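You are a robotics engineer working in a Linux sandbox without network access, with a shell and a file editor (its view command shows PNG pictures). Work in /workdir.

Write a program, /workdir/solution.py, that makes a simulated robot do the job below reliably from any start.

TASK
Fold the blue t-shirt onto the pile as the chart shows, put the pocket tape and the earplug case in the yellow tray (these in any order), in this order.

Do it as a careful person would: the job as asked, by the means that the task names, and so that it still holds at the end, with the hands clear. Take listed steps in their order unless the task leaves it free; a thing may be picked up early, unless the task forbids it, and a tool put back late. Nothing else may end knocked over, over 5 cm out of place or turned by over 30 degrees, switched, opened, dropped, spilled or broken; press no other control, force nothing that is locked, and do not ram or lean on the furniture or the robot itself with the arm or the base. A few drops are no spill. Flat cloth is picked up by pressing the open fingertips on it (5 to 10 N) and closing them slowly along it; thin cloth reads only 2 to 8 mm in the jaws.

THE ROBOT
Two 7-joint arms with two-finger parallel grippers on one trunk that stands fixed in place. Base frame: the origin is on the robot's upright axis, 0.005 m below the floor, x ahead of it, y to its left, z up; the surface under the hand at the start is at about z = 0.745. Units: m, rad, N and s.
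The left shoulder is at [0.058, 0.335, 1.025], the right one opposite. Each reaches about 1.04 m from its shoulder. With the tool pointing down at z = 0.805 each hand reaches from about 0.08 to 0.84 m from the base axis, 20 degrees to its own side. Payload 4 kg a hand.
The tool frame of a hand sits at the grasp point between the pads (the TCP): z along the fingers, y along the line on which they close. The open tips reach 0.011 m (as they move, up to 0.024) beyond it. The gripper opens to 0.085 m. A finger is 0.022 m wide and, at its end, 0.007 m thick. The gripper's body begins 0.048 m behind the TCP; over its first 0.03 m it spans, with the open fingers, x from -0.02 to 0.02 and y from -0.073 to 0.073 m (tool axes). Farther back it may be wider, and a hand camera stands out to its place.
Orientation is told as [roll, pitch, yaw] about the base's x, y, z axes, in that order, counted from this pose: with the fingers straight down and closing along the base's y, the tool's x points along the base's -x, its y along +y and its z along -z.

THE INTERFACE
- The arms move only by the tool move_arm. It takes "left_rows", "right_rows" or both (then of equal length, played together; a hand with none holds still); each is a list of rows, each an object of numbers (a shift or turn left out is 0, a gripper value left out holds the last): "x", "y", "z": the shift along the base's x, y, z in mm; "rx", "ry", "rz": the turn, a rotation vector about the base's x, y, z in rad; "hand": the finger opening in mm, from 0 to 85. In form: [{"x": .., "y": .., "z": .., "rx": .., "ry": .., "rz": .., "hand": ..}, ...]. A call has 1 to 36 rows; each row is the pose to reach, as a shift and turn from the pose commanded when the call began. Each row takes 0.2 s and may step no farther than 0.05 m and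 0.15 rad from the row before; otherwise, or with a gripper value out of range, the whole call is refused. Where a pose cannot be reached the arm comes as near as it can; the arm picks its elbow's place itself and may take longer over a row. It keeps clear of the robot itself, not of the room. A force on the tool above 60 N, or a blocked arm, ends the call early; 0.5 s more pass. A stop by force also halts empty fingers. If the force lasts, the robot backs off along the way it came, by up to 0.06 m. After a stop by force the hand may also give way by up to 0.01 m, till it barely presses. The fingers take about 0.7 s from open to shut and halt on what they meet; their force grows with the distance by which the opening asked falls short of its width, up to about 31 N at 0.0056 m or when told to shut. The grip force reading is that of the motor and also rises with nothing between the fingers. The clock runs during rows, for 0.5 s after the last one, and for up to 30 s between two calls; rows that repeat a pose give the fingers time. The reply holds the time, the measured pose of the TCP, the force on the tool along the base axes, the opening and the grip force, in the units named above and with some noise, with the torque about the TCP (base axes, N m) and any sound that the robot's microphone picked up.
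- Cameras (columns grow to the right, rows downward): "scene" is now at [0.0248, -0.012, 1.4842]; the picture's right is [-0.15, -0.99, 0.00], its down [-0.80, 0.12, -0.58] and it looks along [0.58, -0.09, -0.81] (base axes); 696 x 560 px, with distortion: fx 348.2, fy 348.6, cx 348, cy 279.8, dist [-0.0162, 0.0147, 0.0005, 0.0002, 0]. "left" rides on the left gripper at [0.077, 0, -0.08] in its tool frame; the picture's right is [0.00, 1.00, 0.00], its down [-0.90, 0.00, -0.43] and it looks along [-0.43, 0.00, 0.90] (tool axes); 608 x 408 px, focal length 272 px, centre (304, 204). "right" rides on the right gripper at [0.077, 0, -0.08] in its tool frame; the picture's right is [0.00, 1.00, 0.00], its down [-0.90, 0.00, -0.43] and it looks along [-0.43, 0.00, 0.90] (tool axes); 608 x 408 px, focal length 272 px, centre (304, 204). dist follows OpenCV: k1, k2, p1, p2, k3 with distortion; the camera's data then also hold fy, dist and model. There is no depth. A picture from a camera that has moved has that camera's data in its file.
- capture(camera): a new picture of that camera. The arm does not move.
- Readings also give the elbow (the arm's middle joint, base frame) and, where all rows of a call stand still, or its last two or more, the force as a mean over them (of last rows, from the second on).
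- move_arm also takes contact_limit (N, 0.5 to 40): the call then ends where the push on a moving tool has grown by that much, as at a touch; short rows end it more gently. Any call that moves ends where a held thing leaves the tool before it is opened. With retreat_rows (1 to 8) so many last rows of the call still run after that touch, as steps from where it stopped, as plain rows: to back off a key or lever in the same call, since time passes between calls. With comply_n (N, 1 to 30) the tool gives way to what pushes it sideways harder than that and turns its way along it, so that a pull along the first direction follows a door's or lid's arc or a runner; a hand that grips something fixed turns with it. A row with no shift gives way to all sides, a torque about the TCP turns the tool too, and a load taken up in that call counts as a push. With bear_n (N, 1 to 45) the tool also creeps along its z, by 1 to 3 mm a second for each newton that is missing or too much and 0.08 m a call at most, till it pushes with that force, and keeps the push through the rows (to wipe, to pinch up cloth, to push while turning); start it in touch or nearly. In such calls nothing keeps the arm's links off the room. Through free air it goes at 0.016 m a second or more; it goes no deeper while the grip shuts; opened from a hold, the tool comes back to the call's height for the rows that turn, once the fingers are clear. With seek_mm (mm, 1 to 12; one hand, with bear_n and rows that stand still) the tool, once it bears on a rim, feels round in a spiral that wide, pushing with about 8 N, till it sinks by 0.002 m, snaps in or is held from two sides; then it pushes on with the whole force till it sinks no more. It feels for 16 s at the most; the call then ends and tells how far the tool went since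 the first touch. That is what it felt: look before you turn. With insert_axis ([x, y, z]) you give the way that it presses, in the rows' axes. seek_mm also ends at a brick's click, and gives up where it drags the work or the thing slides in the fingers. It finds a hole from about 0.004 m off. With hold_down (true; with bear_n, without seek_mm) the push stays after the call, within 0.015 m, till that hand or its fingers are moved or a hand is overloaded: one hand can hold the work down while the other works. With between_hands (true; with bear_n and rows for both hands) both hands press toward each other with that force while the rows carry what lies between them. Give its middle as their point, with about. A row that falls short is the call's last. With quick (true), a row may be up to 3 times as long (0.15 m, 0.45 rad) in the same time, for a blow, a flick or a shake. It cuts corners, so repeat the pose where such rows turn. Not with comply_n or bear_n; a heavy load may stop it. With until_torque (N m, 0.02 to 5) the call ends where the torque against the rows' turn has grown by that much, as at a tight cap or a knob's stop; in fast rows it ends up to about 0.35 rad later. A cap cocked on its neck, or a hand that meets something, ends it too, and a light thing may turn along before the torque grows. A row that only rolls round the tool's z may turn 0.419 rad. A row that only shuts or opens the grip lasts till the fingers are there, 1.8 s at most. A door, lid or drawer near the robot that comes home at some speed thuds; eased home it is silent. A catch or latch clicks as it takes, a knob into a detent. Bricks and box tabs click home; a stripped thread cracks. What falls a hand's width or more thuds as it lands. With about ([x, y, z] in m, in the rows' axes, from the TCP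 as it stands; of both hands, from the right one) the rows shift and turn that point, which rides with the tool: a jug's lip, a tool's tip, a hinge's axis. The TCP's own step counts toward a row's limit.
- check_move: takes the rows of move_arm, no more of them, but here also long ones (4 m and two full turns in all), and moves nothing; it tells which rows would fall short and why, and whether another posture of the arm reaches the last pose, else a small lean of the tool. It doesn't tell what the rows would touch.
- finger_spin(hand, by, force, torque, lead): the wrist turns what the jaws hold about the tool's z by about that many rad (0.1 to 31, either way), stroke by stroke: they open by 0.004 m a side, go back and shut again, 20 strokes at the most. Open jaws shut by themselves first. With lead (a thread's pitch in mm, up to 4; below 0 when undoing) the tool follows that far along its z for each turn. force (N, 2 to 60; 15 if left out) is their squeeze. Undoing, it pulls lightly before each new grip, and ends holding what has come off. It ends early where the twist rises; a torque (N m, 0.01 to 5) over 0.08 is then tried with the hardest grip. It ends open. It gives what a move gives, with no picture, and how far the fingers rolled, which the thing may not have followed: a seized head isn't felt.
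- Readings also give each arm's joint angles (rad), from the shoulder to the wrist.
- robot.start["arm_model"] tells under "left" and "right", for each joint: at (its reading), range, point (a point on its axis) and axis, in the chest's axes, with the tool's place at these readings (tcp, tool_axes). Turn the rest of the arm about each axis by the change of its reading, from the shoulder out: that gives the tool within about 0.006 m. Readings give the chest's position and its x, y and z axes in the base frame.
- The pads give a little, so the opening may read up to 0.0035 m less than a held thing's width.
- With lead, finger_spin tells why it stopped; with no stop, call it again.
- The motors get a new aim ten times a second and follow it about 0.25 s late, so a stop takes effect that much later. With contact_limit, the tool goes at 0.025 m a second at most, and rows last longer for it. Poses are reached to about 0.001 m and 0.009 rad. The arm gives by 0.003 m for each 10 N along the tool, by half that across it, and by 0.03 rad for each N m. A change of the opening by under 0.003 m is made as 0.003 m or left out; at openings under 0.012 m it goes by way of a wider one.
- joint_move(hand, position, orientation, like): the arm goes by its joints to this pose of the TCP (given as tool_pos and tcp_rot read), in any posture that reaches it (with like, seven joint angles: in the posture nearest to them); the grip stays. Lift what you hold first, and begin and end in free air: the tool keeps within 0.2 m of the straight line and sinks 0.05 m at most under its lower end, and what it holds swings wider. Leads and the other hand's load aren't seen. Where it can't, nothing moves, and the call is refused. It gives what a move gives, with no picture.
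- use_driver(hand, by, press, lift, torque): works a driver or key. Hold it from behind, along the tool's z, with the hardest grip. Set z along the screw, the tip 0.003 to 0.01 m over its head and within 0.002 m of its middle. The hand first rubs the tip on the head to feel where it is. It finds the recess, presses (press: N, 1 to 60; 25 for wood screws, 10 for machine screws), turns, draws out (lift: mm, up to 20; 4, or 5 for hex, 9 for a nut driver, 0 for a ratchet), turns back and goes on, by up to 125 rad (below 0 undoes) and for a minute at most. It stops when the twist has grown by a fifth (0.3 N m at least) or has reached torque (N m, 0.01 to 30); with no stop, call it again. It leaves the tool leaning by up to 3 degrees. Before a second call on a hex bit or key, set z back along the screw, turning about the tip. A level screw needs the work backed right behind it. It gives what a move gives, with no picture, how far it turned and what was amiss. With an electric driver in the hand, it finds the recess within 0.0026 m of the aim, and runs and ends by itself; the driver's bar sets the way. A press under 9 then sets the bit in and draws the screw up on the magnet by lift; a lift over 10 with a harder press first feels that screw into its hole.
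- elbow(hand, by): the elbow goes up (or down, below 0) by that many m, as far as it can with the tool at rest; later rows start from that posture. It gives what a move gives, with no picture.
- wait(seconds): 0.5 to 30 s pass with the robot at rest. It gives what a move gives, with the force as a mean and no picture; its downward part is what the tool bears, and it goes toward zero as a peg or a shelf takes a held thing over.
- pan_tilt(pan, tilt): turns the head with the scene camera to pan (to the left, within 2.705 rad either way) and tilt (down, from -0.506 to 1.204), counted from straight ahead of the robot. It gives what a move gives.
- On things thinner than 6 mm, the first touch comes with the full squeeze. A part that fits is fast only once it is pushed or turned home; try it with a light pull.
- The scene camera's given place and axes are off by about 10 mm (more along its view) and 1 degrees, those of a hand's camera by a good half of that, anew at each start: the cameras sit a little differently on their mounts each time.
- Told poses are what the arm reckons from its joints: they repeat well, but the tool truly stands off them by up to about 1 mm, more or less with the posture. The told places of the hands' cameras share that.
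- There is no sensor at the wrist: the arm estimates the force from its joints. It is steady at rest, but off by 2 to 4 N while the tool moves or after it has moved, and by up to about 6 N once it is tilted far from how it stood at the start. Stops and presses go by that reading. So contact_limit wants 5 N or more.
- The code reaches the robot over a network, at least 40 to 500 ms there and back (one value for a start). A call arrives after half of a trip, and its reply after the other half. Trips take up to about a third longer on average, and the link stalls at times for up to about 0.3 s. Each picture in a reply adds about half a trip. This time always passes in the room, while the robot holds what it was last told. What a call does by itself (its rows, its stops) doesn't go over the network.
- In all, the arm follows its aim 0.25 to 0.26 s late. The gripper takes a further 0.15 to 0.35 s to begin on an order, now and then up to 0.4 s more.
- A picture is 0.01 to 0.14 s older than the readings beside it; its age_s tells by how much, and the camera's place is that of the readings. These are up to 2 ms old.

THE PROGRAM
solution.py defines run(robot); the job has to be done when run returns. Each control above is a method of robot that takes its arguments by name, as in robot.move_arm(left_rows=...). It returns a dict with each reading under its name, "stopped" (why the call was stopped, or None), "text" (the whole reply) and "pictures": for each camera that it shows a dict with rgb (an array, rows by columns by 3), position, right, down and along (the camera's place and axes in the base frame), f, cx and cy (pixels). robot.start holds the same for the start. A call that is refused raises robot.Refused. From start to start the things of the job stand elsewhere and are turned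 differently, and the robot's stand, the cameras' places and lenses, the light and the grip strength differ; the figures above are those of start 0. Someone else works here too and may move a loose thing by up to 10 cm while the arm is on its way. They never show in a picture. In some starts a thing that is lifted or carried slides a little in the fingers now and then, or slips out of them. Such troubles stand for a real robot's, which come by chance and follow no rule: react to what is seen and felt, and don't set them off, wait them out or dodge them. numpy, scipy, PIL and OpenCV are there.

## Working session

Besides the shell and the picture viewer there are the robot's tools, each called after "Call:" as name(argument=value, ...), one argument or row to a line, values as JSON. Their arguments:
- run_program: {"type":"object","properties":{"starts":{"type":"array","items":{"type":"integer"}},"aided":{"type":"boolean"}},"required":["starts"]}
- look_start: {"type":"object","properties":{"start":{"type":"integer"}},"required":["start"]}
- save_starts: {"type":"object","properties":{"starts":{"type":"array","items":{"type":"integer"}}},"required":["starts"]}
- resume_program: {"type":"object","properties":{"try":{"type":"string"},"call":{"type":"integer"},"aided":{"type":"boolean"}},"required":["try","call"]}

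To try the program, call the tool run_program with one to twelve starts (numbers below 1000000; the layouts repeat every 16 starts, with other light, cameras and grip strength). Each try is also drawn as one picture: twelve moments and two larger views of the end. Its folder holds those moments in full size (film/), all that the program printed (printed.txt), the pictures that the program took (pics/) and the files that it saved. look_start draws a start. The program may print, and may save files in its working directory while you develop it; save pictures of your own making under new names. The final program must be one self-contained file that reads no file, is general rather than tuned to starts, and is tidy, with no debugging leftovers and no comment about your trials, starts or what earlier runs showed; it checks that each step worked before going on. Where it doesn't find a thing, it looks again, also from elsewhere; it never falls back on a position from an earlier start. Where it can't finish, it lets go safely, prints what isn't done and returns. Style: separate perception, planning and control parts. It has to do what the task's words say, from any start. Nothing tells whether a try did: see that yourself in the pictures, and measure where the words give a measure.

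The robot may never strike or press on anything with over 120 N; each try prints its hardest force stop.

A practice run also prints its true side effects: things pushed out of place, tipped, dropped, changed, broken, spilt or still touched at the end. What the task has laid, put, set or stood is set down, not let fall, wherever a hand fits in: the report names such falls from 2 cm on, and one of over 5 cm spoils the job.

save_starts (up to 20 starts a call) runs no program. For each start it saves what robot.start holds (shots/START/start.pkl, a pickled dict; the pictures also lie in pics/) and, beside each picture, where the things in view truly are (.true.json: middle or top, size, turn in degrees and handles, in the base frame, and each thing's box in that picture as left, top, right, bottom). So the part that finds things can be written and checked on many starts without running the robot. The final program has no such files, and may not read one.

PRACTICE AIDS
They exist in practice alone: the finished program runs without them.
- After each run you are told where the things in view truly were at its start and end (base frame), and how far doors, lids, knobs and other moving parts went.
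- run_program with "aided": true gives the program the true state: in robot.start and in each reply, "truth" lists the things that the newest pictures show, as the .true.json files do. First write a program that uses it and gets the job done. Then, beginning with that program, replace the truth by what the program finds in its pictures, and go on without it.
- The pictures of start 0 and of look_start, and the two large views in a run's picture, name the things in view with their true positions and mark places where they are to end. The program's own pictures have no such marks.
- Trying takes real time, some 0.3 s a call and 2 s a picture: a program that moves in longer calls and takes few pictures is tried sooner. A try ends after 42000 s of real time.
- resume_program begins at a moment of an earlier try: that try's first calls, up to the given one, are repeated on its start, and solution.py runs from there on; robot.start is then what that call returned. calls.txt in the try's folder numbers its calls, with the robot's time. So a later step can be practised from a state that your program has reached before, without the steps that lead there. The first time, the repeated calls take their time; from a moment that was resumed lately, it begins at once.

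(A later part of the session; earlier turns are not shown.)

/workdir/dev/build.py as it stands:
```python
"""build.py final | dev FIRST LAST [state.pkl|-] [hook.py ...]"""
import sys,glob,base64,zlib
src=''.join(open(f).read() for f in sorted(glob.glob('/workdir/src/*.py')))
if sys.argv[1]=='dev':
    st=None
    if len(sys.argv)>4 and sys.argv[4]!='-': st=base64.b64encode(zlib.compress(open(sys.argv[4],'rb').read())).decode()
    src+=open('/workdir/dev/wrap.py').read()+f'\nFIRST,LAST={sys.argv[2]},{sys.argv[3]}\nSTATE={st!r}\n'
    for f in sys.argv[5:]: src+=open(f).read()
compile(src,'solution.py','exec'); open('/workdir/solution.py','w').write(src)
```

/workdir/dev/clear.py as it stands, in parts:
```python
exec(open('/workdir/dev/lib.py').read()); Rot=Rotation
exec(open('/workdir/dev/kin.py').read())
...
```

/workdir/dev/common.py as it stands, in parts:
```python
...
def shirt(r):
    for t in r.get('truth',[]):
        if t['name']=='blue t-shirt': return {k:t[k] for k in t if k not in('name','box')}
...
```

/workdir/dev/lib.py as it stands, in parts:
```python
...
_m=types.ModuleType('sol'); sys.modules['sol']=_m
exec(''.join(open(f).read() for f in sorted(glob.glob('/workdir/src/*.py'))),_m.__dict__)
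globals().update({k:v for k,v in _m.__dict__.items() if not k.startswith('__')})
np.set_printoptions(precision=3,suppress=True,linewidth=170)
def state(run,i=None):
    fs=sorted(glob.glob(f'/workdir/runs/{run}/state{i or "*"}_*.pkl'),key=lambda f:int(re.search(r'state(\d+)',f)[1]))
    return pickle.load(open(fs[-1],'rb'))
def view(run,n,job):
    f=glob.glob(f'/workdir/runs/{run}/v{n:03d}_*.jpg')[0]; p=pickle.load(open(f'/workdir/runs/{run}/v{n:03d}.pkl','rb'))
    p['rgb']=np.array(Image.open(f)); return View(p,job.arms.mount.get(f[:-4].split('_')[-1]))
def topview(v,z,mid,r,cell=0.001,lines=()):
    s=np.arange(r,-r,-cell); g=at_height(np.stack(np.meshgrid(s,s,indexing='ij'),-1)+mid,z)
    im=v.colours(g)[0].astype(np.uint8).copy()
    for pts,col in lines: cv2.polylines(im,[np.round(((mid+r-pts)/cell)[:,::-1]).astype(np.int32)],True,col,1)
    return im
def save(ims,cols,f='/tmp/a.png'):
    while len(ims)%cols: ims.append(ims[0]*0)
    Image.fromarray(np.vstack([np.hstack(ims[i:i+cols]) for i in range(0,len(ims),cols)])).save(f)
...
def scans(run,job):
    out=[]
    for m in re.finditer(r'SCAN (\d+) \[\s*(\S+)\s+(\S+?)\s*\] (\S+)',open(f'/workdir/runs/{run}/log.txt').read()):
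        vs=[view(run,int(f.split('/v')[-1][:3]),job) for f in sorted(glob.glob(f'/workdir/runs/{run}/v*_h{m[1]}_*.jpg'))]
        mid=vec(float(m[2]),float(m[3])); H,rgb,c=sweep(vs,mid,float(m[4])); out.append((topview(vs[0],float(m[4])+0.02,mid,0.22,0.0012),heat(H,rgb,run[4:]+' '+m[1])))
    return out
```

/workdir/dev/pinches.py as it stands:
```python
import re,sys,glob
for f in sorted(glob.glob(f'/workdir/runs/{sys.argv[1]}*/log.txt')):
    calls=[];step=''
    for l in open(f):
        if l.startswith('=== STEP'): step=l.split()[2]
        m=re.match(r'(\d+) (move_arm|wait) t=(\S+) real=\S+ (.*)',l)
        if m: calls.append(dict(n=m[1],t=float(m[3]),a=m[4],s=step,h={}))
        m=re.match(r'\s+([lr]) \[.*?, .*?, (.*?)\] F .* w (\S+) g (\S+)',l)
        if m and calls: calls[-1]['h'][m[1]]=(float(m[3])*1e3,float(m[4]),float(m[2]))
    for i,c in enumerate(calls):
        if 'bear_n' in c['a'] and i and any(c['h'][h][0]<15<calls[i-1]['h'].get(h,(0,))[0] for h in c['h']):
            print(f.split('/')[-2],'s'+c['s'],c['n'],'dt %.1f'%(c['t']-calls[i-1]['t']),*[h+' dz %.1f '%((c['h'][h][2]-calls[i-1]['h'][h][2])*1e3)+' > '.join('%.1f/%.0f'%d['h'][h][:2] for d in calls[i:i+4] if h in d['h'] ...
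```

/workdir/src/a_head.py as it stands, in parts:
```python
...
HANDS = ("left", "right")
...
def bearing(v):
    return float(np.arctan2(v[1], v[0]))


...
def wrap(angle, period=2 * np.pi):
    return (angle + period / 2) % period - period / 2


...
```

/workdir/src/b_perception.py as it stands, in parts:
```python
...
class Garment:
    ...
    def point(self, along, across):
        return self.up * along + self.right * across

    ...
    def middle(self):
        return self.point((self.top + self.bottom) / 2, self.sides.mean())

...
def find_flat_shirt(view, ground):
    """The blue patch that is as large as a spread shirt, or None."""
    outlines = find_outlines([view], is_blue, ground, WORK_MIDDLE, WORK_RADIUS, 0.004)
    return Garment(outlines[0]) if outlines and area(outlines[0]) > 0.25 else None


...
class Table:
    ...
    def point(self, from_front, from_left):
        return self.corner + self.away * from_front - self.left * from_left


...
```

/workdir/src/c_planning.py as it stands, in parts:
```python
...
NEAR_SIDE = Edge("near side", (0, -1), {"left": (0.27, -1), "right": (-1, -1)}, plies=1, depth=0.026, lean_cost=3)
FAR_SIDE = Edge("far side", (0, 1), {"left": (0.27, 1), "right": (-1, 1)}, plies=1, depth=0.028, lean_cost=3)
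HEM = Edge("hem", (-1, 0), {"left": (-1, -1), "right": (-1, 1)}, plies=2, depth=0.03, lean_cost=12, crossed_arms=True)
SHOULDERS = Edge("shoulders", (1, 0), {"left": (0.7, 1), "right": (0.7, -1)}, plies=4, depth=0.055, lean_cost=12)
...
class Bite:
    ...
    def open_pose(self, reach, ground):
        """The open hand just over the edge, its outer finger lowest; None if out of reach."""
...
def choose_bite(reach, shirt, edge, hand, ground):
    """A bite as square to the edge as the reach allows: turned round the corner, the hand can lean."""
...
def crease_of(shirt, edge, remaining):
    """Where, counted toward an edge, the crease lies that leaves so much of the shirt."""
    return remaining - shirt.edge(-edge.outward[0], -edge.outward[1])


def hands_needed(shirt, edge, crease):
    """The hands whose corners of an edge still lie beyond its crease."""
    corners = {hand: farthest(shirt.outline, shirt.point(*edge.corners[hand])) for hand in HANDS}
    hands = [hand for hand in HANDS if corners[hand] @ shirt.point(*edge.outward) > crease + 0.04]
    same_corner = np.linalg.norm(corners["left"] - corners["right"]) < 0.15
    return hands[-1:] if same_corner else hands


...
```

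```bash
        behind = scene.lane()[1] + 0.065
        self.slide_tray(table.point(behind + 0.15, 0.085), [hull(scene.shirt.outline)])
        for thing in sorted((TAPE, CASE), key=lambda t: -table.from_front(scene.boxes[t].middle)):
            self.park(thing, behind)

    def park(self, thing, from_front):
        scene, table = self.scene, self.scene.table
        for _ in range(5):
            closing = self.pick_up(thing)
            spot = parking_place(scene.boxes[thing], closing, table, from_front, scene.footprints(thing))
            self.put_down(thing, spot.middle, table.away, 0.0)
            if np.linalg.norm(scene.locate(thing).middle - spot.middle) < 0.015:
                return
        raise Unfinished(f"the {thing.name} could not be set aside")

    def fill_tray(self):
        """Brings the tray back to its place and lays the two things in it, one at each end."""
        scene = self.scene
        self.arms.rest("right")
        if self.tray_home is not None:
            scene.locate(TAPE)
            scene.locate(CASE)
            self.slide_tray(self.tray_home)
        for _ in range(8):
            tray = scene.locate(TRAY)
            thing = next((t for t in (TAPE, CASE) if not lies_in_tray(scene.locate(t), tray)), None)
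            if thing is None:
                return
            along = tray.along * np.sign(tray.along @ scene.table.away)
            self.pick_up(thing)
            self.put_down(thing, tray.middle + along * (0.034 if thing == CASE else -0.034), left_of(along), TRAY_FLOOR)
        raise Unfinished(f"the {thing.name} does not come to lie in the tray")

    def pick_up(self, thing):
        """Grips a thing where it lies; gives the line along which the fingers closed."""
        arms, scene = self.arms, self.scene
        for _ in range(5):
            box = scene.locate(thing)
            closing = choose_closing(box, scene.footprints(thing))
            size = np.ptp(box.corners() @ closing)
            grip = Pose(at_height(box.middle, scene.ground + 0.005 - tip_shortening(size)),
                        self.reach.heading_along(box.middle, left_of(closing)), min(OPEN, size + 0.02))
            arms.travel({"left": grip.moved(up=0.05, opening=OPEN)})
            close = find_thing(arms.view("left"), thing, scene.ground, box.middle, 0.1, tolerance=0.6)
            if not close or np.linalg.norm(close.middle - box.middle) > 0.008:
                continue
            grip = grip.moved(closing * ((close.middle - box.middle) @ closing))
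            if arms.follow({"left": [grip.moved(up=0.04), grip]}, step=0.005, contact_limit=8):
                arms.set_opening("left", size - 0.012)
                if arms.width("left") > size - 0.009:
                    return closing
                arms.set_opening("left", grip.opening)
        raise Unfinished(f"the {thing.name} could not be gripped")

    def put_down(self, thing, place, closing, floor):
        """Carries the held thing low to a place and sets it down; if that is blocked, back where it was."""
        arms = self.arms
        start, opening = arms.pose["left"], arms.width("left") + 0.014
        end = replace(start, tip=at_height(place, start.tip[2] + floor),
                      heading=self.reach.heading_along(place, left_of(closing)))
        carried = start.tip[2] + TRAY.height + 0.009
        for goal in (end, start):
            path = [replace(pose, tip=at_height(pose.tip, carried)) for pose in (arms.pose["left"], goal)]
            if not arms.follow({"left": path}, step=0.03):
                break
            arms.follow({"left": [goal.moved(up=-0.002)]}, step=0.004, contact_limit=6)
            if arms.tip("left")[2] < goal.tip[2] + 0.014:
                break
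        arms.set_opening("left", opening)
        self.scene.boxes[thing] = replace(self.scene.boxes[thing], middle=arms.tip("left")[:2])

    def slide_tray(self, target, cloth=()):
        """Slides the tray by its wall to a place, round the other things."""
        arms, scene = self.arms, self.scene
        for _ in range(6):
            tray = scene.locate(TRAY)
            if np.linalg.norm(tray.middle - target) < 0.012:
                return
            route = sliding_route(tray, target, scene.table, [*scene.footprints(TRAY), *cloth])
            grip = tray_grip(self.reach, tray, route, scene.ground)
            arms.travel({"left": grip.moved(up=0.03)})
            if not arms.follow({"left": [grip]}, step=0.005, contact_limit=8):
                continue
            arms.set_opening("left", 0.0)
            if TRAY_WALL / 3 < arms.width("left") < TRAY_WALL * 2:
                if self.tray_home is None:
                    self.tray_home = tray.middle
                held = arms.pose["left"]
                path = [held.moved(place - tray.middle, 0.002) for place in [tray.middle] + route]
                arms.follow({"left": path + [held.moved(target - tray.middle)]}, step=0.02)
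                scene.boxes[TRAY] = replace(tray, middle=tray.middle + (arms.tip("left") - held.tip)[:2])
            arms.set_opening("left", grip.opening)
        raise Unfinished("the tray could not be moved")


class ShirtWork:
    """Folds the shirt as the chart shows and turns it over onto the pile, with both hands."""

    def __init__(self, arms, scene):
        self.arms, self.scene = arms, scene
        self.pile_home = None

    def fold_near_side(self):
        shirt = self.scene.shirt
        middle = (shirt.neck() + shirt.sides.mean()) / 2
        remaining = shirt.sides[1] - middle + self.scene.pile.width / 2 + 0.004
        self.fold(NEAR_SIDE, remaining, {"left": 2, "right": 2}, roundness=1.45, into_lane=True)

    def fold_far_side(self):
        self.slide_shirt(margin=0.135, leftmost=0.29, plies=1)
        self.fold(FAR_SIDE, self.scene.pile.width + 0.007, {"left": 3, "right": 2}, roundness=1.45)

    def fold_hem_up(self):
        shirt = self.slide_shirt(margin=0.003, leftmost=0.39, plies=2)
        shoulders = min(shirt.top_at(shirt.sides[0] + 0.02), shirt.top_at(shirt.sides[1] - 0.02))
        self.fold(HEM, shirt.top - (shirt.bottom + shoulders - 0.008) / 2, {"left": 4, "right": 4}, roundness=1.25)

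    def fold(self, edge, remaining, landing_plies, roundness, into_lane=False):
        """Folds an edge in till so much of the shirt remains; a corner left behind is fetched again."""
        arms, scene = self.arms, self.scene
        for _ in range(5):
            shirt = scene.shirt
            normal, crease = shirt.point(*edge.outward), crease_of(shirt, edge, remaining)
            hands = hands_needed(shirt, edge, crease)
            if not hands:
                if abs(shirt.edge(*edge.outward) - crease) > 0.04:
                    break
                return
            draw = self.distance_to_lane(crease) if into_lane and len(hands) == 2 else 0.0
            bites, starts = self.pinch(edge, hands)
            if bites:
                heights = {h: scene.ground + landing_plies[h] * PLY for h in hands}
                paths = {h: fold_path(arms.reach[h], starts[h].moved(normal * draw), bites[h], normal, crease + draw,
                                      heights[h] + 0.004, roundness) for h in hands}
                if self.lift(bites, starts, {h: paths[h][1] for h in hands}, normal * draw):
                    arms.move({h: paths[h][2:] for h in hands}, step=0.04)
                    self.release(bites, {h: mirrored(bites[h].outward, normal) for h in hands}, heights)
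            middle = shirt.middle() + normal * (crease + draw - remaining / 2 - shirt.middle() @ normal)
            scene.measure_shirt(middle, 2 * edge.plies)
        raise Unfinished(f"the {edge.name} could not be folded")

    def distance_to_lane(self, crease):
        """How far the shirt has to be drawn toward the robot for its near crease to lie in the lane."""
        shirt = self.scene.shirt
        ends = np.array([shirt.point(along, -crease) for along in (shirt.bottom, shirt.top)])
        return max(0.0, self.scene.table.from_front(ends).min() - self.scene.lane()[0])

    def pinch(self, edge, hands):
        """Takes the corners of an edge; gives the bites and the poses in which they shut, or nothing."""
        arms, scene = self.arms, self.scene
        wanted = {h: choose_bite(arms.reach[h], scene.shirt, edge, h, scene.ground) for h in hands}
        above = {h: wanted[h].open_pose(arms.reach[h], scene.ground).moved(up=0.06, opening=OPEN) for h in hands}
        if edge.crossed_arms and len(hands) == 2:
            arms.travel({"right": above["right"]}, WIDE_SWIVEL)
            arms.travel({"left": above["left"]})
        else:
            arms.travel(above)
        held, starts = {}, {}
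        for deeper in (0.0, 0.008, 0.016):
            bites = {h: scene.refit(h, replace(wanted[h], depth=edge.depth + deeper)) for h in hands if h not in held}
            poses = {h: bite and bite.open_pose(arms.reach[h], scene.ground) for h, bite in bites.items()}
            if not all(poses.values()):
                break
            starts.update(self.scoop(bites, poses))
            missed = {h: bite for h, bite in bites.items() if not bite.fills(arms.width(h))}
            held.update({h: bite for h, bite in bites.items() if h not in missed})
            if not missed:
                return held, starts
            self.lay_back(missed, starts)
            arms.move({h: [above[h]] for h in missed})
        if held:
            self.lay_back(held, starts)
        return None, None

    def scoop(self, bites, poses):
        """Presses the open fingertips down, shuts them along the table and lifts a little."""
        arms = self.arms
        arms.move({h: [pose.moved(up=up) for up in (0.04, 0.02, 0.01, 0.0)] for h, pose in poses.items()})
        arms.press(bites, 7)
        arms.move({h: bite.closing_path(arms.pose[h]) for h, bite in bites.items()}, bear_n=7)
        shut = {hand: arms.pose[hand] for hand in bites}
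        arms.squeeze(bites)
        arms.move({h: [pose.moved(up=0.015)] for h, pose in shut.items()}, step=0.008)
        arms.squeeze(bites)
        return shut

    def lift(self, bites, starts, goals, draw):
        """Raises the gripped edge and draws the shirt along; if a corner slips, lays it back and tells so."""
        arms = self.arms
        arrived = arms.follow({h: [goal.moved(-draw), goal] for h, goal in goals.items()}, step=0.035)
        if arrived and all(bite.fills(arms.width(h) * 1.4) for h, bite in bites.items()):
            return True
        hand = next(iter(bites))
        share = np.clip((arms.tip(hand) - starts[hand].tip)[:2] @ draw / (draw @ draw + 1e-9), 0, 1)
        self.lay_back(bites, {h: start.moved(draw * share) for h, start in starts.items()})
        return False

    def lay_back(self, bites, starts):
        self.arms.move({h: [starts[h].moved(up=bite.plies * PLY)] for h, bite in bites.items()}, step=0.02)
        self.release(bites, {h: bite.outward for h, bite in bites.items()},
                     {h: self.scene.ground + bite.plies * PLY for h, bite in bites.items()})

    def release(self, bites, directions, heights):
        arms = self.arms
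        arms.move({h: smoothing_path(arms.reach[h], arms.pose[h], directions[h], bite, heights[h])
                   for h, bite in bites.items()}, step=0.02)

    def slide_shirt(self, margin, leftmost, plies):
        """Draws the shirt lengthwise till its collar is at y = `leftmost`, or `margin` from the table's end."""
        scene, table = self.scene, self.scene.table
        for tolerance in (0.015, 0.02, 0.04):
            shirt = scene.shirt
            collar = shirt.point(shirt.top, (shirt.neck() + centroid(shirt.outline) @ shirt.right) / 2)
            distance = min(table.from_left(collar) - margin, leftmost - collar[1])
            if abs(distance) < tolerance:
                return shirt
            shift = table.left * distance
            if distance > 0:
                self.arms.drag("left", collar - shirt.up * 0.045, scene.ground + PLY, shift, 0.06)
            else:
                height = scene.ground + (plies + 1) * PLY
                self.arms.drag("right", shirt.bottom_middle() + shirt.up * 0.04, height, shift, OPEN)
            scene.measure_shirt(shirt.middle() + shift, plies)
        raise Unfinished("the shirt does not slide")

    def draw_pile_near(self):
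        """Slides the pile next to the folded shirt, where both hands reach it."""
        scene, table = self.scene, self.scene.table
        shirt = self.slide_shirt(margin=0.003, leftmost=0.25, plies=4)
        self.arms.rest("left")
        self.pile_home = pile = scene.measure_pile(scene.pile.middle())
        for _ in range(3):
            shift = table.left * (table.from_left(pile.outline).min() - table.from_left(shirt.outline).max() - 0.06)
            shift -= table.away * (table.from_front(pile.outline).min() - max(0.01, scene.lane()[0] - 0.025))
            if np.linalg.norm(shift) < 0.025:
                return
            self.arms.drag("right", pile.middle() + unit(shift) * 0.07, scene.pile_top + 0.002, shift, OPEN)
            pile = scene.measure_pile(pile.middle() + shift)
        raise Unfinished("the pile does not slide")

    def turn_onto_pile(self):
        arms, scene, pile = self.arms, self.scene, self.scene.pile
        for _ in range(3):
            bites, starts = self.pinch(SHOULDERS, HANDS)
            if bites:
                paths = {h: turn_over_path(starts[h], scene.shirt, pile, scene.pile_top) for h in HANDS}
                if self.lift(bites, starts, {h: paths[h][0] for h in HANDS}, np.zeros(2)):
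                    arms.move({h: paths[h][1:] for h in HANDS}, step=0.035)
                    self.release(bites, dict.fromkeys(HANDS, pile.up), dict.fromkeys(HANDS, scene.pile_top + 4 * PLY))
                    return self.check_stack(pile)
            scene.measure_shirt(scene.shirt.middle(), 4)
        raise Unfinished("the folded shirt could not be lifted")

    def check_stack(self, pile):
        """The shirt has to show its print and to add next to nothing to the pile's outline."""
        self.arms.rest("left")
        stack = self.scene.measure_pile(pile.middle(), 4)
        if max(stack.length - pile.length, stack.width - pile.width) > 0.025:
            raise Unfinished("the shirt does not lie square on the pile")
        if not shows_print(self.arms.view("right"), stack, self.scene.pile_top + 4 * PLY):
            raise Unfinished("the shirt does not lie print up")

    def push_pile_back(self):
        arms, scene, home = self.arms, self.scene, self.pile_home
        if home is None:
            return
        arms.rest("left")
        pile = scene.measure_pile(scene.pile.middle(), 4)
        for _ in range(3):
            if (home.middle() - pile.middle()) @ pile.right > 0.02:
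                start, end = (pushing_pose(arms.reach["right"], place, scene.ground) for place in (pile, home))
                arms.travel({"right": start.moved(-pile.right * 0.03)})
                arms.follow({"right": [start, end]}, step=0.018)
                arms.follow({"right": [arms.pose["right"].moved(-home.right * 0.03, 0.005)]})
                pile = scene.measure_pile(arms.tip("right")[:2] + home.right * (home.width / 2 + 0.04), 4)
        if np.linalg.norm(home.middle() - pile.middle()) > 0.04:
            raise Unfinished("the pile is not back in its place")


def attempt(aim, steps, arms, scene):
    """Runs steps in turn; if one fails, sets down what is held and says what is not done."""
    try:
        for step in steps:
            step()
        return True
    except (Unfinished, arms.robot.Refused) as trouble:
        print(f"Not done: {aim}: {trouble}.")
        arms.let_go(scene.ground)
        return False


def run(robot):
    arms = Arms(robot)
    scene = Scene(arms)
    tray, shirt = TrayWork(arms, scene), ShirtWork(arms, scene)
    folding = [tray.make_room, shirt.fold_near_side, shirt.fold_far_side, shirt.fold_hem_up,
               shirt.draw_pile_near, shirt.turn_onto_pile]
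    if attempt("folding the shirt and filling the tray", [scene.survey], arms, scene):
        attempt("folding the shirt onto the pile", folding, arms, scene)
        attempt("putting the pile back", [shirt.push_pile_back], arms, scene)
        attempt("putting the tape and the case in the tray", [tray.fill_tray], arms, scene)
    attempt("taking the hands clear", [lambda: arms.rest(*HANDS)], arms, scene)
E
python3 - <<'E'
s=open('/workdir/dev/wrap.py').read()
i=s.index('def describe'); j=s.index('def hook')
s=s[:i]+'''class Job:
    def __init__(s,robot):
        s.arms=Arms(robot); s.scene=Scene(s.arms); s.tray=TrayWork(s.arms,s.scene); s.work=ShirtWork(s.arms,s.scene)
    def end(s): s.arms.rest(*HANDS)
    def steps(s):
        w=s.work
        return [s.scene.survey,s.tray.make_room,w.fold_near_side,w.fold_far_side,w.fold_hem_up,w.draw_pile_near,w.turn_onto_pile,w.push_pile_back,s.tray.fill_tray,s.end]
    def __getstate__(s): return {k:v for k,v in s.__dict__.items() if k!='steps'}
def describe(job,spy):
    sc=job.scene
    for k in ('shirt','pile'):
        g=getattr(sc,k,None)
        if g is not None: spy.say(f'  seen {k}: middle',g.middle(),f'dir {np.degrees(bearing(g.up)):.1f} L {g.length:.3f} W {g.width:.3f} neckoff {g.neck()-g.sides.mean():.3f}')
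    spy.say('  ground',sc.ground,sc.pile_top,sc.table)
    for k,t in spy.truth.items(): spy.say('  true',k,{a:b for a,b in t.items() if a not in('name','box')})
def film(job,spy,cams=('left','right','scene')):
    for c in cams: spy.capture(camera=c)
def run(robot):
    spy=Spy(robot); spy.ground=0.74
    if STATE:
        job=pickle.loads(zlib.decompress(base64.b64decode(STATE))); job.arms.robot=spy
        job.arms.reading=spy.wait(seconds=0.5); spy.ground=job.scene.ground
    else: job=Job(spy)
    hook(job,spy)
    steps=job.steps()
    for i,step in list(enumerate(steps))[FIRST:LAST]:
        spy.tag=f's{i}'; spy.say('=== STEP',i,step.__name__)
        try: step(); after(job,spy,i)
        except Exception as e:
            spy.say(traceback.format_exc()); print('FAILED in',step.__name__,repr(e)); film(job,spy); describe(job,spy); break
        spy.ground=job.scene.ground; describe(job,spy)
        job.arms.robot=None; rd=job.arms.reading; job.arms.reading=None
        pickle.dump(job,open(f'state{i+1}_call{spy.n}.pkl','wb')); job.arms.robot=spy; job.arms.reading=rd
    print('real',round(time.time()-spy.t0))
def after(job,spy,i): pass
'''+s[j:]
open('/workdir/dev/wrap.py','w').write(s)
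E
cat > dev/h_scan.py <<'E'
def scan(job,spy,hand,mid,z):
    tag=spy.tag; spy.k+=1; spy.tag=f'h{spy.k}'
    for d in ((0,0),(0.07,0.02),(-0.01,0.075),(-0.03,-0.05)):
        job.arms.travel({hand:viewing_pose(at_height(mid+d+vec(-0.03,0),z+0.34),lean=0.4)}); job.arms.view(hand)
    spy.tag=tag; spy.say('SCAN',spy.k,mid,z)
def after(job,spy,i):
    if i==6: scan(job,spy,'right',job.scene.pile.middle(),job.scene.pile_top)
E
python3 dev/build.py dev 0 10 - dev/h_scan.py; python3 -m pyflakes solution.py 2>/dev/null | head; cat > /tmp/t.py <<'E'
exec(open('dev/lib.py').read())
# offline checks on saved starts and old views
for i in range(36):
    S=pickle.load(open(f'shots/{i}/start.pkl','rb')); v=View(S['pictures']['scene']); g=find_flat_shirt(v,0.745)
    print(i,None if g is None else (round(area(g.outline),2),round(np.degrees(bearing(g.up)))),end=' | ')
E
python3 /tmp/t.py
```

```text
0 (0.32, 90) | 1 (0.28, 85) | 2 (0.35, 96) | 3 (0.28, 93) | 4 (0.29, 91) | 5 (0.34, 90) | 6 (0.29, 93) | 7 (0.34, 87) | 8 (0.35, 84) | 9 (0.32, 94) | 10 (0.31, 92) | 11 (0.3, 88) | 12 (0.33, 88) | 13 (0.31, 90) | 14 (0.31, 87) | 15 (0.31, 91) | 16 (0.3, 90) | 17 (0.35, 85) | 18 (0.32, 96) | 19 (0.29, 92) | 20 (0.27, 93) | 21 (0.3, 90) | 22 (0.29, 91) | 23 (0.34, 86) | 24 (0.33, 84) | 25 (0.34, 94) | 26 (0.3, 92) | 27 (0.34, 88) | 28 (0.31, 87) | 29 (0.33, 89) | 30 (0.28, 89) | 31 (0.33, 92) | 32 (0.29, 90) | 33 (0.32, 85) | 34 (0.35, 96) | 35 (0.29, 93) | 
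```

```bash
cd /workdir && sed -i 's/area(outlines\[0\]) > 0.25/area(outlines[0]) > 0.2/' src/b_perception.py && python3 - <<'E'
s=open('/workdir/dev/lib.py').read()
s=s.replace("globals().update(","exec('class Job: pass',_m.__dict__)\nglobals().update(",1)
open('/workdir/dev/lib.py','w').write(s)
E
cat > /tmp/t.py <<'E'
exec(open('dev/lib.py').read())
for run,i,edge in [(r,i,e) for r in ('011_start0','011_start5','011_start12') for i,e in ((2,NEAR_SIDE),(4,FAR_SIDE))]+[('011_start0',6,HEM),('013_start0',8,SHOULDERS)]:
    j=state(run,i); sh=j.shirt; out=[]
    for h in HANDS:
        b=choose_bite(j.arms.reach[h],sh,edge,h,j.ground); p=b.open_pose(j.arms.reach[h],j.ground)
        out.append(f"{h} swing {np.degrees(wrap(bearing(b.outward)-bearing(sh.point(*edge.outward)))):.0f} lean {p.lean:.2f} anchor-corner {b.anchor-b.corner}")
    print(run,edge.name,hands_needed(sh,edge,crease_of(sh,edge,{NEAR_SIDE.name:0.385,FAR_SIDE.name:0.277}.get(edge.name,0.36))),*out)
E
python3 /tmp/t.py
```

```text
011_start0 near side ['left', 'right'] left swing 0 lean 0.00 anchor-corner [ 0.026 -0.009] right swing 0 lean 0.00 anchor-corner [0.024 0.019]
011_start0 far side ['left', 'right'] left swing 25 lean 0.36 anchor-corner [-0.025 -0.012] right swing 10 lean 0.10 anchor-corner [-0.025  0.015]
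011_start5 near side ['left', 'right'] left swing 0 lean 0.00 anchor-corner [ 0.026 -0.008] right swing 0 lean 0.00 anchor-corner [0.024 0.019]
011_start5 far side ['left', 'right'] left swing 30 lean 0.34 anchor-corner [-0.024 -0.014] right swing 10 lean 0.10 anchor-corner [-0.026  0.015]
011_start12 near side ['left', 'right'] left swing 0 lean 0.00 anchor-corner [ 0.025 -0.01 ] right swing 0 lean 0.00 anchor-corner [0.025 0.017]
011_start12 far side ['left', 'right'] left swing 35 lean 0.40 anchor-corner [-0.022 -0.014] right swing 10 lean 0.12 anchor-corner [-0.025  0.017]
011_start0 hem ['left', 'right'] left swing -20 lean 0.14 anchor-corner [0.023 0.022] right swing 0 lean 0.00 anchor-corner [-0.019  0.028]
013_start0 shoulders [] left swing 0 lean 0.00 anchor-corner [-0.015 -0.043] right swing 0 lean 0.00 anchor-corner [ 0.017 -0.042]
```

```bash
cd /workdir && python3 dev/build.py dev 0 10 - dev/h_scan.py
```

```text
(no output)
```

Call:
run_program(
  starts=[2,3,6,7,8,12],
  aided=true,
)

```text
start 2: the program ran to its end; ended at 566 s after 271 calls; force stops 0; side effects: none; picture: runs/018_start2/film.png
truly, at the start (base frame, m): blue t-shirt middle [0.692, -0.173, 0.737], its own corners (two of the hem, then the upper outer ends) [[0.978, -0.513, 0.737], [0.483, -0.565, 0.737], [0.313, -0.03, 0.736], [1.033, 0.045, 0.736]], the middle of its top edge [0.659, 0.138, 0.737], 100% lying open; pocket tape middle [0.325, 0.132, 0.748], turned -55.0 degrees; yellow tray top [0.454, 0.229, 0.739], turned -84.0 degrees; earplug case middle [0.308, 0.324, 0.745], turned -105.0 degrees; yellow tray middle [0.454, 0.229, 0.75], turned -84.0 degrees
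truly, at the end (base frame, m): blue t-shirt middle [0.568, -0.756, 0.786], its own corners (two of the hem, then the upper outer ends) [[0.736, -0.678, 0.786], [0.714, -0.836, 0.789], [0.57, -0.701, 0.799], [0.561, -0.802, 0.787]], the middle of its top edge [0.727, -0.723, 0.78], 27% lying open; pocket tape middle [0.423, 0.224, 0.752], turned 7.0 degrees; yellow tray top [0.453, 0.228, 0.739], turned -84.0 degrees; earplug case middle [0.489, 0.23, 0.749], turned -174.0 degrees; folded t-shirt middle [0.582, -0.746, 0.764], turned -80.0 degrees; folded t-shirt middle [0.599, -0.744, 0.744], turned -82.0 degrees; yellow tray middle [0.453, 0.228, 0.75], turned -84.0 degrees
real 3685

start 3: the program ran to its end; ended at 482 s after 250 calls; force stops 0; side effects: none; picture: runs/018_start3/film.png
truly, at the start (base frame, m): blue t-shirt middle [0.739, -0.256, 0.742], its own corners (two of the hem, then the upper outer ends) [[0.998, -0.617, 0.741], [0.5, -0.63, 0.741], [0.373, -0.084, 0.741], [1.096, -0.065, 0.741]], the middle of its top edge [0.731, 0.057, 0.741], 100% lying open; pocket tape middle [0.382, 0.166, 0.753], turned -97.0 degrees; yellow tray top [0.533, 0.163, 0.744], turned -88.0 degrees; earplug case middle [0.39, 0.321, 0.75], turned 120.0 degrees; yellow tray middle [0.533, 0.163, 0.755], turned -88.0 degrees
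truly, at the end (base frame, m): blue t-shirt middle [0.545, -0.854, 0.792], its own corners (two of the hem, then the upper outer ends) [[0.718, -0.787, 0.799], [0.715, -0.919, 0.795], [0.559, -0.796, 0.8], [0.536, -0.88, 0.784]], the middle of its top edge [0.697, -0.829, 0.785], 27% lying open; pocket tape middle [0.5, 0.161, 0.757], turned 3.0 degrees; yellow tray top [0.533, 0.162, 0.744], turned -88.0 degrees; earplug case middle [0.569, 0.162, 0.754], turned 3.0 degrees
real 2910

start 6: the program ran to its end; ended at 60 s after 31 calls; force stops 0; side effects: none; picture: runs/018_start6/film.png
truly, at the start (base frame, m): blue t-shirt middle [0.732, -0.153, 0.734], its own corners (two of the hem, then the upper outer ends) [[0.989, -0.514, 0.734], [0.492, -0.526, 0.734], [0.366, 0.021, 0.733], [1.09, 0.038, 0.733]], the middle of its top edge [0.725, 0.16, 0.733], 100% lying open; pocket tape middle [0.396, 0.403, 0.745], turned 95.0 degrees; yellow tray top [0.527, 0.267, 0.736], turned -89.0 degrees; earplug case middle [0.382, 0.235, 0.742], turned -47.0 degrees; yellow tray middle [0.527, 0.267, 0.747], turned -89.0 degrees
truly, at the end (base frame, m): blue t-shirt middle [0.732, -0.153, 0.734], its own corners (two of the hem, then the upper outer ends) [[0.989, -0.514, 0.734], [0.492, -0.526, 0.734], [0.366, 0.021, 0.733], [1.09, 0.038, 0.733]], the middle of its top edge [0.725, 0.16, 0.733], 100% lying open; pocket tape middle [0.396, 0.403, 0.745], turned 95.0 degrees; yellow tray top [0.527, 0.267, 0.736], turned -89.0 degrees; earplug case middle [0.382, 0.235, 0.742], turned -47.0 degrees; yellow tray middle [0.527, 0.267, 0.747], turned -89.0 degrees
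FAILED in survey Unfinished("the table's corner is not to be seen")
real 56

start 7: the program ran to its end; ended at 558 s after 253 calls; force stops 0; side effects: none; picture: runs/018_start7/film.png
truly, at the start (base frame, m): blue t-shirt middle [0.683, -0.25, 0.741], its own corners (two of the hem, then the upper outer ends) [[0.912, -0.63, 0.741], [0.415, -0.604, 0.741], [0.331, -0.049, 0.74], [1.054, -0.087, 0.74]], the middle of its top edge [0.699, 0.063, 0.74], 100% lying open; pocket tape middle [0.365, 0.161, 0.752], turned 124.0 degrees; yellow tray top [0.51, 0.185, 0.743], turned -93.0 degrees; earplug case middle [0.355, 0.285, 0.749], turned 135.0 degrees; yellow tray middle [0.51, 0.185, 0.754], turned -93.0 degrees
truly, at the end (base frame, m): blue t-shirt middle [0.463, -0.837, 0.791], its own corners (two of the hem, then the upper outer ends) [[0.63, -0.755, 0.798], [0.595, -0.933, 0.79], [0.454, -0.801, 0.787], [0.48, -0.897, 0.791]], the middle of its top edge [0.627, -0.813, 0.786], 27% lying open; pocket tape middle [0.478, 0.184, 0.756], turned 175.0 degrees; yellow tray top [0.511, 0.183, 0.743], turned -93.0 degrees; earplug case middle [0.545, 0.182, 0.753], turned 177.0 degrees; folded t-shirt middle [0.487, -0.828, 0.768], turned -84.0 degrees
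real 3318

start 8: the program ran to its end; ended at 76 s after 39 calls; force stops 0; side effects: none; picture: runs/018_start8/film.png
truly, at the start (base frame, m): blue t-shirt middle [0.668, -0.274, 0.746], its own corners (two of the hem, then the upper outer ends) [[0.882, -0.663, 0.746], [0.387, -0.618, 0.746], [0.324, -0.06, 0.745], [1.045, -0.126, 0.745]], the middle of its top edge [0.696, 0.037, 0.746], 100% lying open; pocket tape middle [0.405, 0.045, 0.757], turned -56.0 degrees; yellow tray top [0.512, 0.166, 0.748], turned -95.0 degrees; earplug case middle [0.422, 0.3, 0.754], turned -6.0 degrees; yellow tray middle [0.512, 0.166, 0.759], turned -95.0 degrees
truly, at the end (base frame, m): blue t-shirt middle [0.668, -0.274, 0.746], its own corners (two of the hem, then the upper outer ends) [[0.882, -0.663, 0.746], [0.387, -0.618, 0.746], [0.324, -0.06, 0.745], [1.045, -0.126, 0.745]], the middle of its top edge [0.696, 0.037, 0.746], 100% lying open; pocket tape middle [0.405, 0.045, 0.757], turned -56.0 degrees; yellow tray top [0.512, 0.166, 0.748], turned -95.0 degrees; earplug case middle [0.422, 0.3, 0.754], turned -6.0 degrees; yellow tray middle [0.512, 0.166, 0.759], turned -95.0 degrees; folded t-shirt middle [0.506, -0.815, 0.773], turned -89.0 degrees
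FAILED in survey Unfinished("the table's corner is not to be seen")
real 72

start 12: the program ran to its end; ended at 355 s after 178 calls; force stops 0; side effects: ww pile was pushed out of place; ww tray was pushed out of place; picture: runs/018_start12/film.png
truly, at the start (base frame, m): blue t-shirt middle [0.762, -0.294, 0.747], its own corners (two of the hem, then the upper outer ends) [[0.992, -0.673, 0.747], [0.495, -0.649, 0.747], [0.41, -0.094, 0.747], [1.133, -0.13, 0.746]], the middle of its top edge [0.778, 0.019, 0.747], 100% lying open; pocket tape middle [0.456, 0.038, 0.758], turned -86.0 degrees; yellow tray top [0.589, 0.14, 0.749], turned -93.0 degrees; earplug case middle [0.491, 0.26, 0.755], turned -162.0 degrees; yellow tray middle [0.589, 0.14, 0.76], turned -93.0 degrees
truly, at the end (base frame, m): blue t-shirt middle [0.488, -0.354, 0.786], its own corners (two of the hem, then the upper outer ends) [[0.676, -0.248, 0.808], [0.693, -0.404, 0.796], [0.511, -0.329, 0.81], [0.332, -0.4, 0.651]], the middle of its top edge [0.576, -0.436, 0.811], 29% lying open; pocket tape middle [0.733, 0.245, 0.758], turned -93.0 degrees; yellow tray top [0.88, 0.257, 0.749], turned -93.0 degrees; earplug case middle [0.735, 0.307, 0.755], turned -93.0 degrees; folded t-shirt middle [0.58, -0.317, 0.774], turned -85.0 degrees; folded t-shirt middle [0.585, -0.319, 0.754], turned -89.0 degrees
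FAILED in turn_onto_pile Unfinished('the shirt does not lie square on the pile')
real 2947
```

```bash
cd /workdir; python3 dev/pinches.py 018; cat > dev/rep.py <<'E'
"""rep.py RUNPREFIX: stage pictures and final measures"""
exec(open('/workdir/dev/lib.py').read())
rows=[]
for d in sorted(glob.glob(f'/workdir/runs/{sys.argv[1]}*')):
    run=d.split('/')[-1]
    if len(sys.argv)>2 and run.split('start')[1] not in sys.argv[2:]: continue
    if not glob.glob(d+'/state*'): continue
    j=state(run); ims=[]; N=300
    for i in (3,4):
        try:
            s=state(run,i+1).scene; f=sorted(glob.glob(d+f'/v*_s{i}_left.jpg'))[-1]
            v=view(run,int(f.split('/v')[-1][:3]),j); v.rgb=np.clip(v.rgb*1.4,0,255)
            im=topview(v,s.ground+0.01,s.shirt.middle(),0.37 if i==3 else 0.22,0.001)
            im=cv2.resize(im,(N,N),interpolation=cv2.INTER_AREA); cv2.putText(im,f'{run[4:]} L {s.shirt.length:.3f} W {s.shirt.width:.3f}',(3,15),0,0.5,(255,0,0)); ims.append(im)
        except IndexError: ims.append(np.zeros((N,N,3),np.uint8))
    sc=scans(run,j)
    if sc:
        f=sorted(glob.glob(d+f'/v*_s6_right.jpg'))[-1]; s=state(run,7).scene; v=view(run,int(f.split('/v')[-1][:3]),j); v.rgb=np.clip(v.rgb*1.4,0,255)
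        ims+=[cv2.resize(x,(N,N),interpolation=cv2.INTER_AREA) for x in (topview(v,s.pile_top+0.015,s.pile.middle(),0.22),sc[0][1])]
    else: ims+=[np.zeros((N,N,3),np.uint8)]*2
    rows+=ims
save(rows,4)
E
python3 dev/rep.py 018; for s in 2 3 7; do awk '/STEP 6/,/STEP 7/' runs/018_start$s/log.txt | grep -E "seen|true (blue|folded)" | cut -c1-250; done
```

```text
018_start12 s2 69 dt 1.6 l dz 0.5 2.4/8 > 2.0/23 > 2.0/23 > 2.0/23 | r dz 0.7 3.1/8 > 2.7/22 > 2.7/23 > 2.7/23 |
018_start12 s3 91 dt 1.8 l dz 1.0 2.4/8 > 2.0/23 > 2.0/23 > 2.0/23 | r dz -0.1 3.1/5 > 2.4/23 > 2.4/22 > 2.4/23 |
018_start12 s4 116 dt 1.8 l dz 1.4 4.8/7 > 3.7/23 | r dz 1.8 7.5/20 > 7.1/20 > 7.1/20 > 7.1/20 |
018_start12 s6 161 dt 3.9 l dz 9.7 7.1/16 > 6.8/16 > 6.8/17 > 6.8/16 | r dz 8.3 9.5/21 |
018_start2 s2 73 dt 2.1 l dz 0.6 2.1/38 > 2.1/38 > 2.1/38 > 2.1/38 | r dz 0.8 3.9/42 > 3.9/42 > 3.9/42 > 3.9/42 |
018_start2 s3 95 dt 2.3 l dz 1.3 0.0/34 > 0.0/34 > 0.0/34 | r dz -0.1 2.7/8 > 2.1/42 > 2.1/42 |
018_start2 s3 104 dt 2.5 l dz 2.0 2.4/42 > 2.4/42 > 2.4/41 > 2.4/41 |
018_start2 s4 131 dt 1.8 l dz 1.1 4.8/10 > 3.6/42 | r dz 1.4 4.8/8 > 4.5/8 > 4.5/8 > 4.5/8 |
018_start2 s6 180 dt 7.5 l dz 9.3 6.9/10 > 4.8/34 > 4.5/34 > 4.5/34 | r dz 10.4 8.4/42 > 8.4/42 |
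018_start2 s6 189 dt 3.2 l dz 10.4 7.5/26 > 7.2/25 > 7.2/24 > 6.9/24 |
018_start3 s2 70 dt 2.0 l dz 0.4 2.4/24 > 2.4/24 > 2.4/24 > 2.4/24 | r dz 1.0 4.0/26 > 4.0/26 > 4.0/25 > 4.0/25 |
018_start3 s3 94 dt 1.7 l dz 0.4 2.0/10 > 2.0/25 > 2.0/26 > 2.0/26 | r dz 0.4 2.4/11 > 2.4/26 > 2.4/26 > 2.4/26 |
018_start3 s4 120 dt 1.8 l dz 1.6 4.4/8 > 3.6/26 > 3.6/26 > 3.2/26 | r dz 1.8 4.4/25 > 3.6/26 > 3.6/26 |
018_start3 s6 158 dt 7.4 l dz 8.5 6.4/8 > 4.4/25 > 4.4/26 > 4.4/26 | r dz 8.4 6.8/23 > 6.4/22 |
018_start3 s6 167 dt 3.5 l dz 10.1 8.4/26 > 8.4/26 > 8.4/27 > 8.0/25 |
018_start7 s2 70 dt 1.9 l dz 0.5 2.8/8 > 2.0/33 > 2.0/33 > 2.0/33 | r dz 1.0 4.0/33 > 4.0/33 > 4.0/33 |
018_start7 s3 93 dt 2.4 l dz -0.5 2.0/33 > 2.0/32 > 2.0/33 | r dz 0.4 2.8/5 > 2.4/33 > 2.4/32 > 2.4/32 |
018_start7 s4 119 dt 2.1 l dz 1.1 3.2/33 > 3.2/33 > 3.2/32 > 3.2/33 | r dz 1.5 6.4/25 > 6.4/24 > 6.4/25 > 6.4/24 |
018_start7 s6 162 dt 7.5 l dz 10.3 6.8/6 > 4.0/24 > 4.0/24 > 4.0/25 | r dz 9.2 7.6/24 > 7.2/23 |
018_start7 s6 171 dt 4.2 l dz 12.4 8.0/32 > 7.6/31 > 7.6/32 > 7.2/29 |
  seen shirt: middle [0.492 0.089] dir 95.6 L 0.351 W 0.278 neckoff 0.008
  seen pile: middle [ 0.512 -0.301] dir 4.6 L 0.343 W 0.282 neckoff -0.022
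  true blue t-shirt {'centre': [0.496, -0.303, 0.786], 'corners': [[0.666, -0.153, 0.778], [0.337, -0.175, 0.787], [0.366, -0.455, 0.777], [0.682, -0.412, 0.777]], 'top_z': 0.809, 'own_corners': [[0.671, -0.24, 0.786], [0.635, -0.395, 0.788], [0.503,
  true folded t-shirtTrue {'centre': [0.512, -0.295, 0.764], 'size': [0.286, 0.372, 0.02], 'yaw': -86.0, 'tilt': 0, 'foot_top_z': [0.755, 0.774]}
  true folded t-shirtFalse {'centre': [0.53, -0.305, 0.744], 'size': [0.286, 0.372, 0.02], 'yaw': -88.0, 'tilt': 0, 'foot_top_z': [0.731, 0.757]}
  seen shirt: middle [0.485 0.082] dir 95.5 L 0.355 W 0.282 neckoff 0.018
  seen pile: middle [ 0.531 -0.326] dir 6.4 L 0.344 W 0.280 neckoff -0.009
  true blue t-shirt {'centre': [0.514, -0.32, 0.792], 'corners': [[0.679, -0.162, 0.786], [0.348, -0.205, 0.789], [0.386, -0.478, 0.785], [0.709, -0.424, 0.781]], 'top_z': 0.82, 'own_corners': [[0.686, -0.251, 0.799], [0.685, -0.383, 0.795], [0.527, 
  true folded t-shirtTrue {'centre': [0.532, -0.322, 0.769], 'size': [0.286, 0.372, 0.02], 'yaw': -82.0, 'tilt': 0, 'foot_top_z': [0.759, 0.779]}
  true folded t-shirtFalse {'centre': [0.548, -0.32, 0.749], 'size': [0.286, 0.372, 0.02], 'yaw': -84.0, 'tilt': 0, 'foot_top_z': [0.736, 0.761]}
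  seen shirt: middle [0.541 0.09 ] dir 87.0 L 0.351 W 0.273 neckoff 0.004
  seen pile: middle [ 0.509 -0.325] dir 1.3 L 0.344 W 0.280 neckoff -0.031
  true blue t-shirt {'centre': [0.488, -0.328, 0.791], 'corners': [[0.658, -0.179, 0.783], [0.346, -0.193, 0.803], [0.344, -0.463, 0.803], [0.667, -0.442, 0.78]], 'top_z': 0.818, 'own_corners': [[0.66, -0.258, 0.799], [0.613, -0.433, 0.79], [0.481, -
  true folded t-shirtTrue {'centre': [0.512, -0.323, 0.768], 'size': [0.286, 0.372, 0.02], 'yaw': -88.0, 'tilt': 0, 'foot_top_z': [0.758, 0.778]}
  true folded t-shirtFalse {'centre': [0.528, -0.325, 0.748], 'size': [0.286, 0.372, 0.02], 'yaw': -90.0, 'tilt': 0, 'foot_top_z': [0.735, 0.76]}
```

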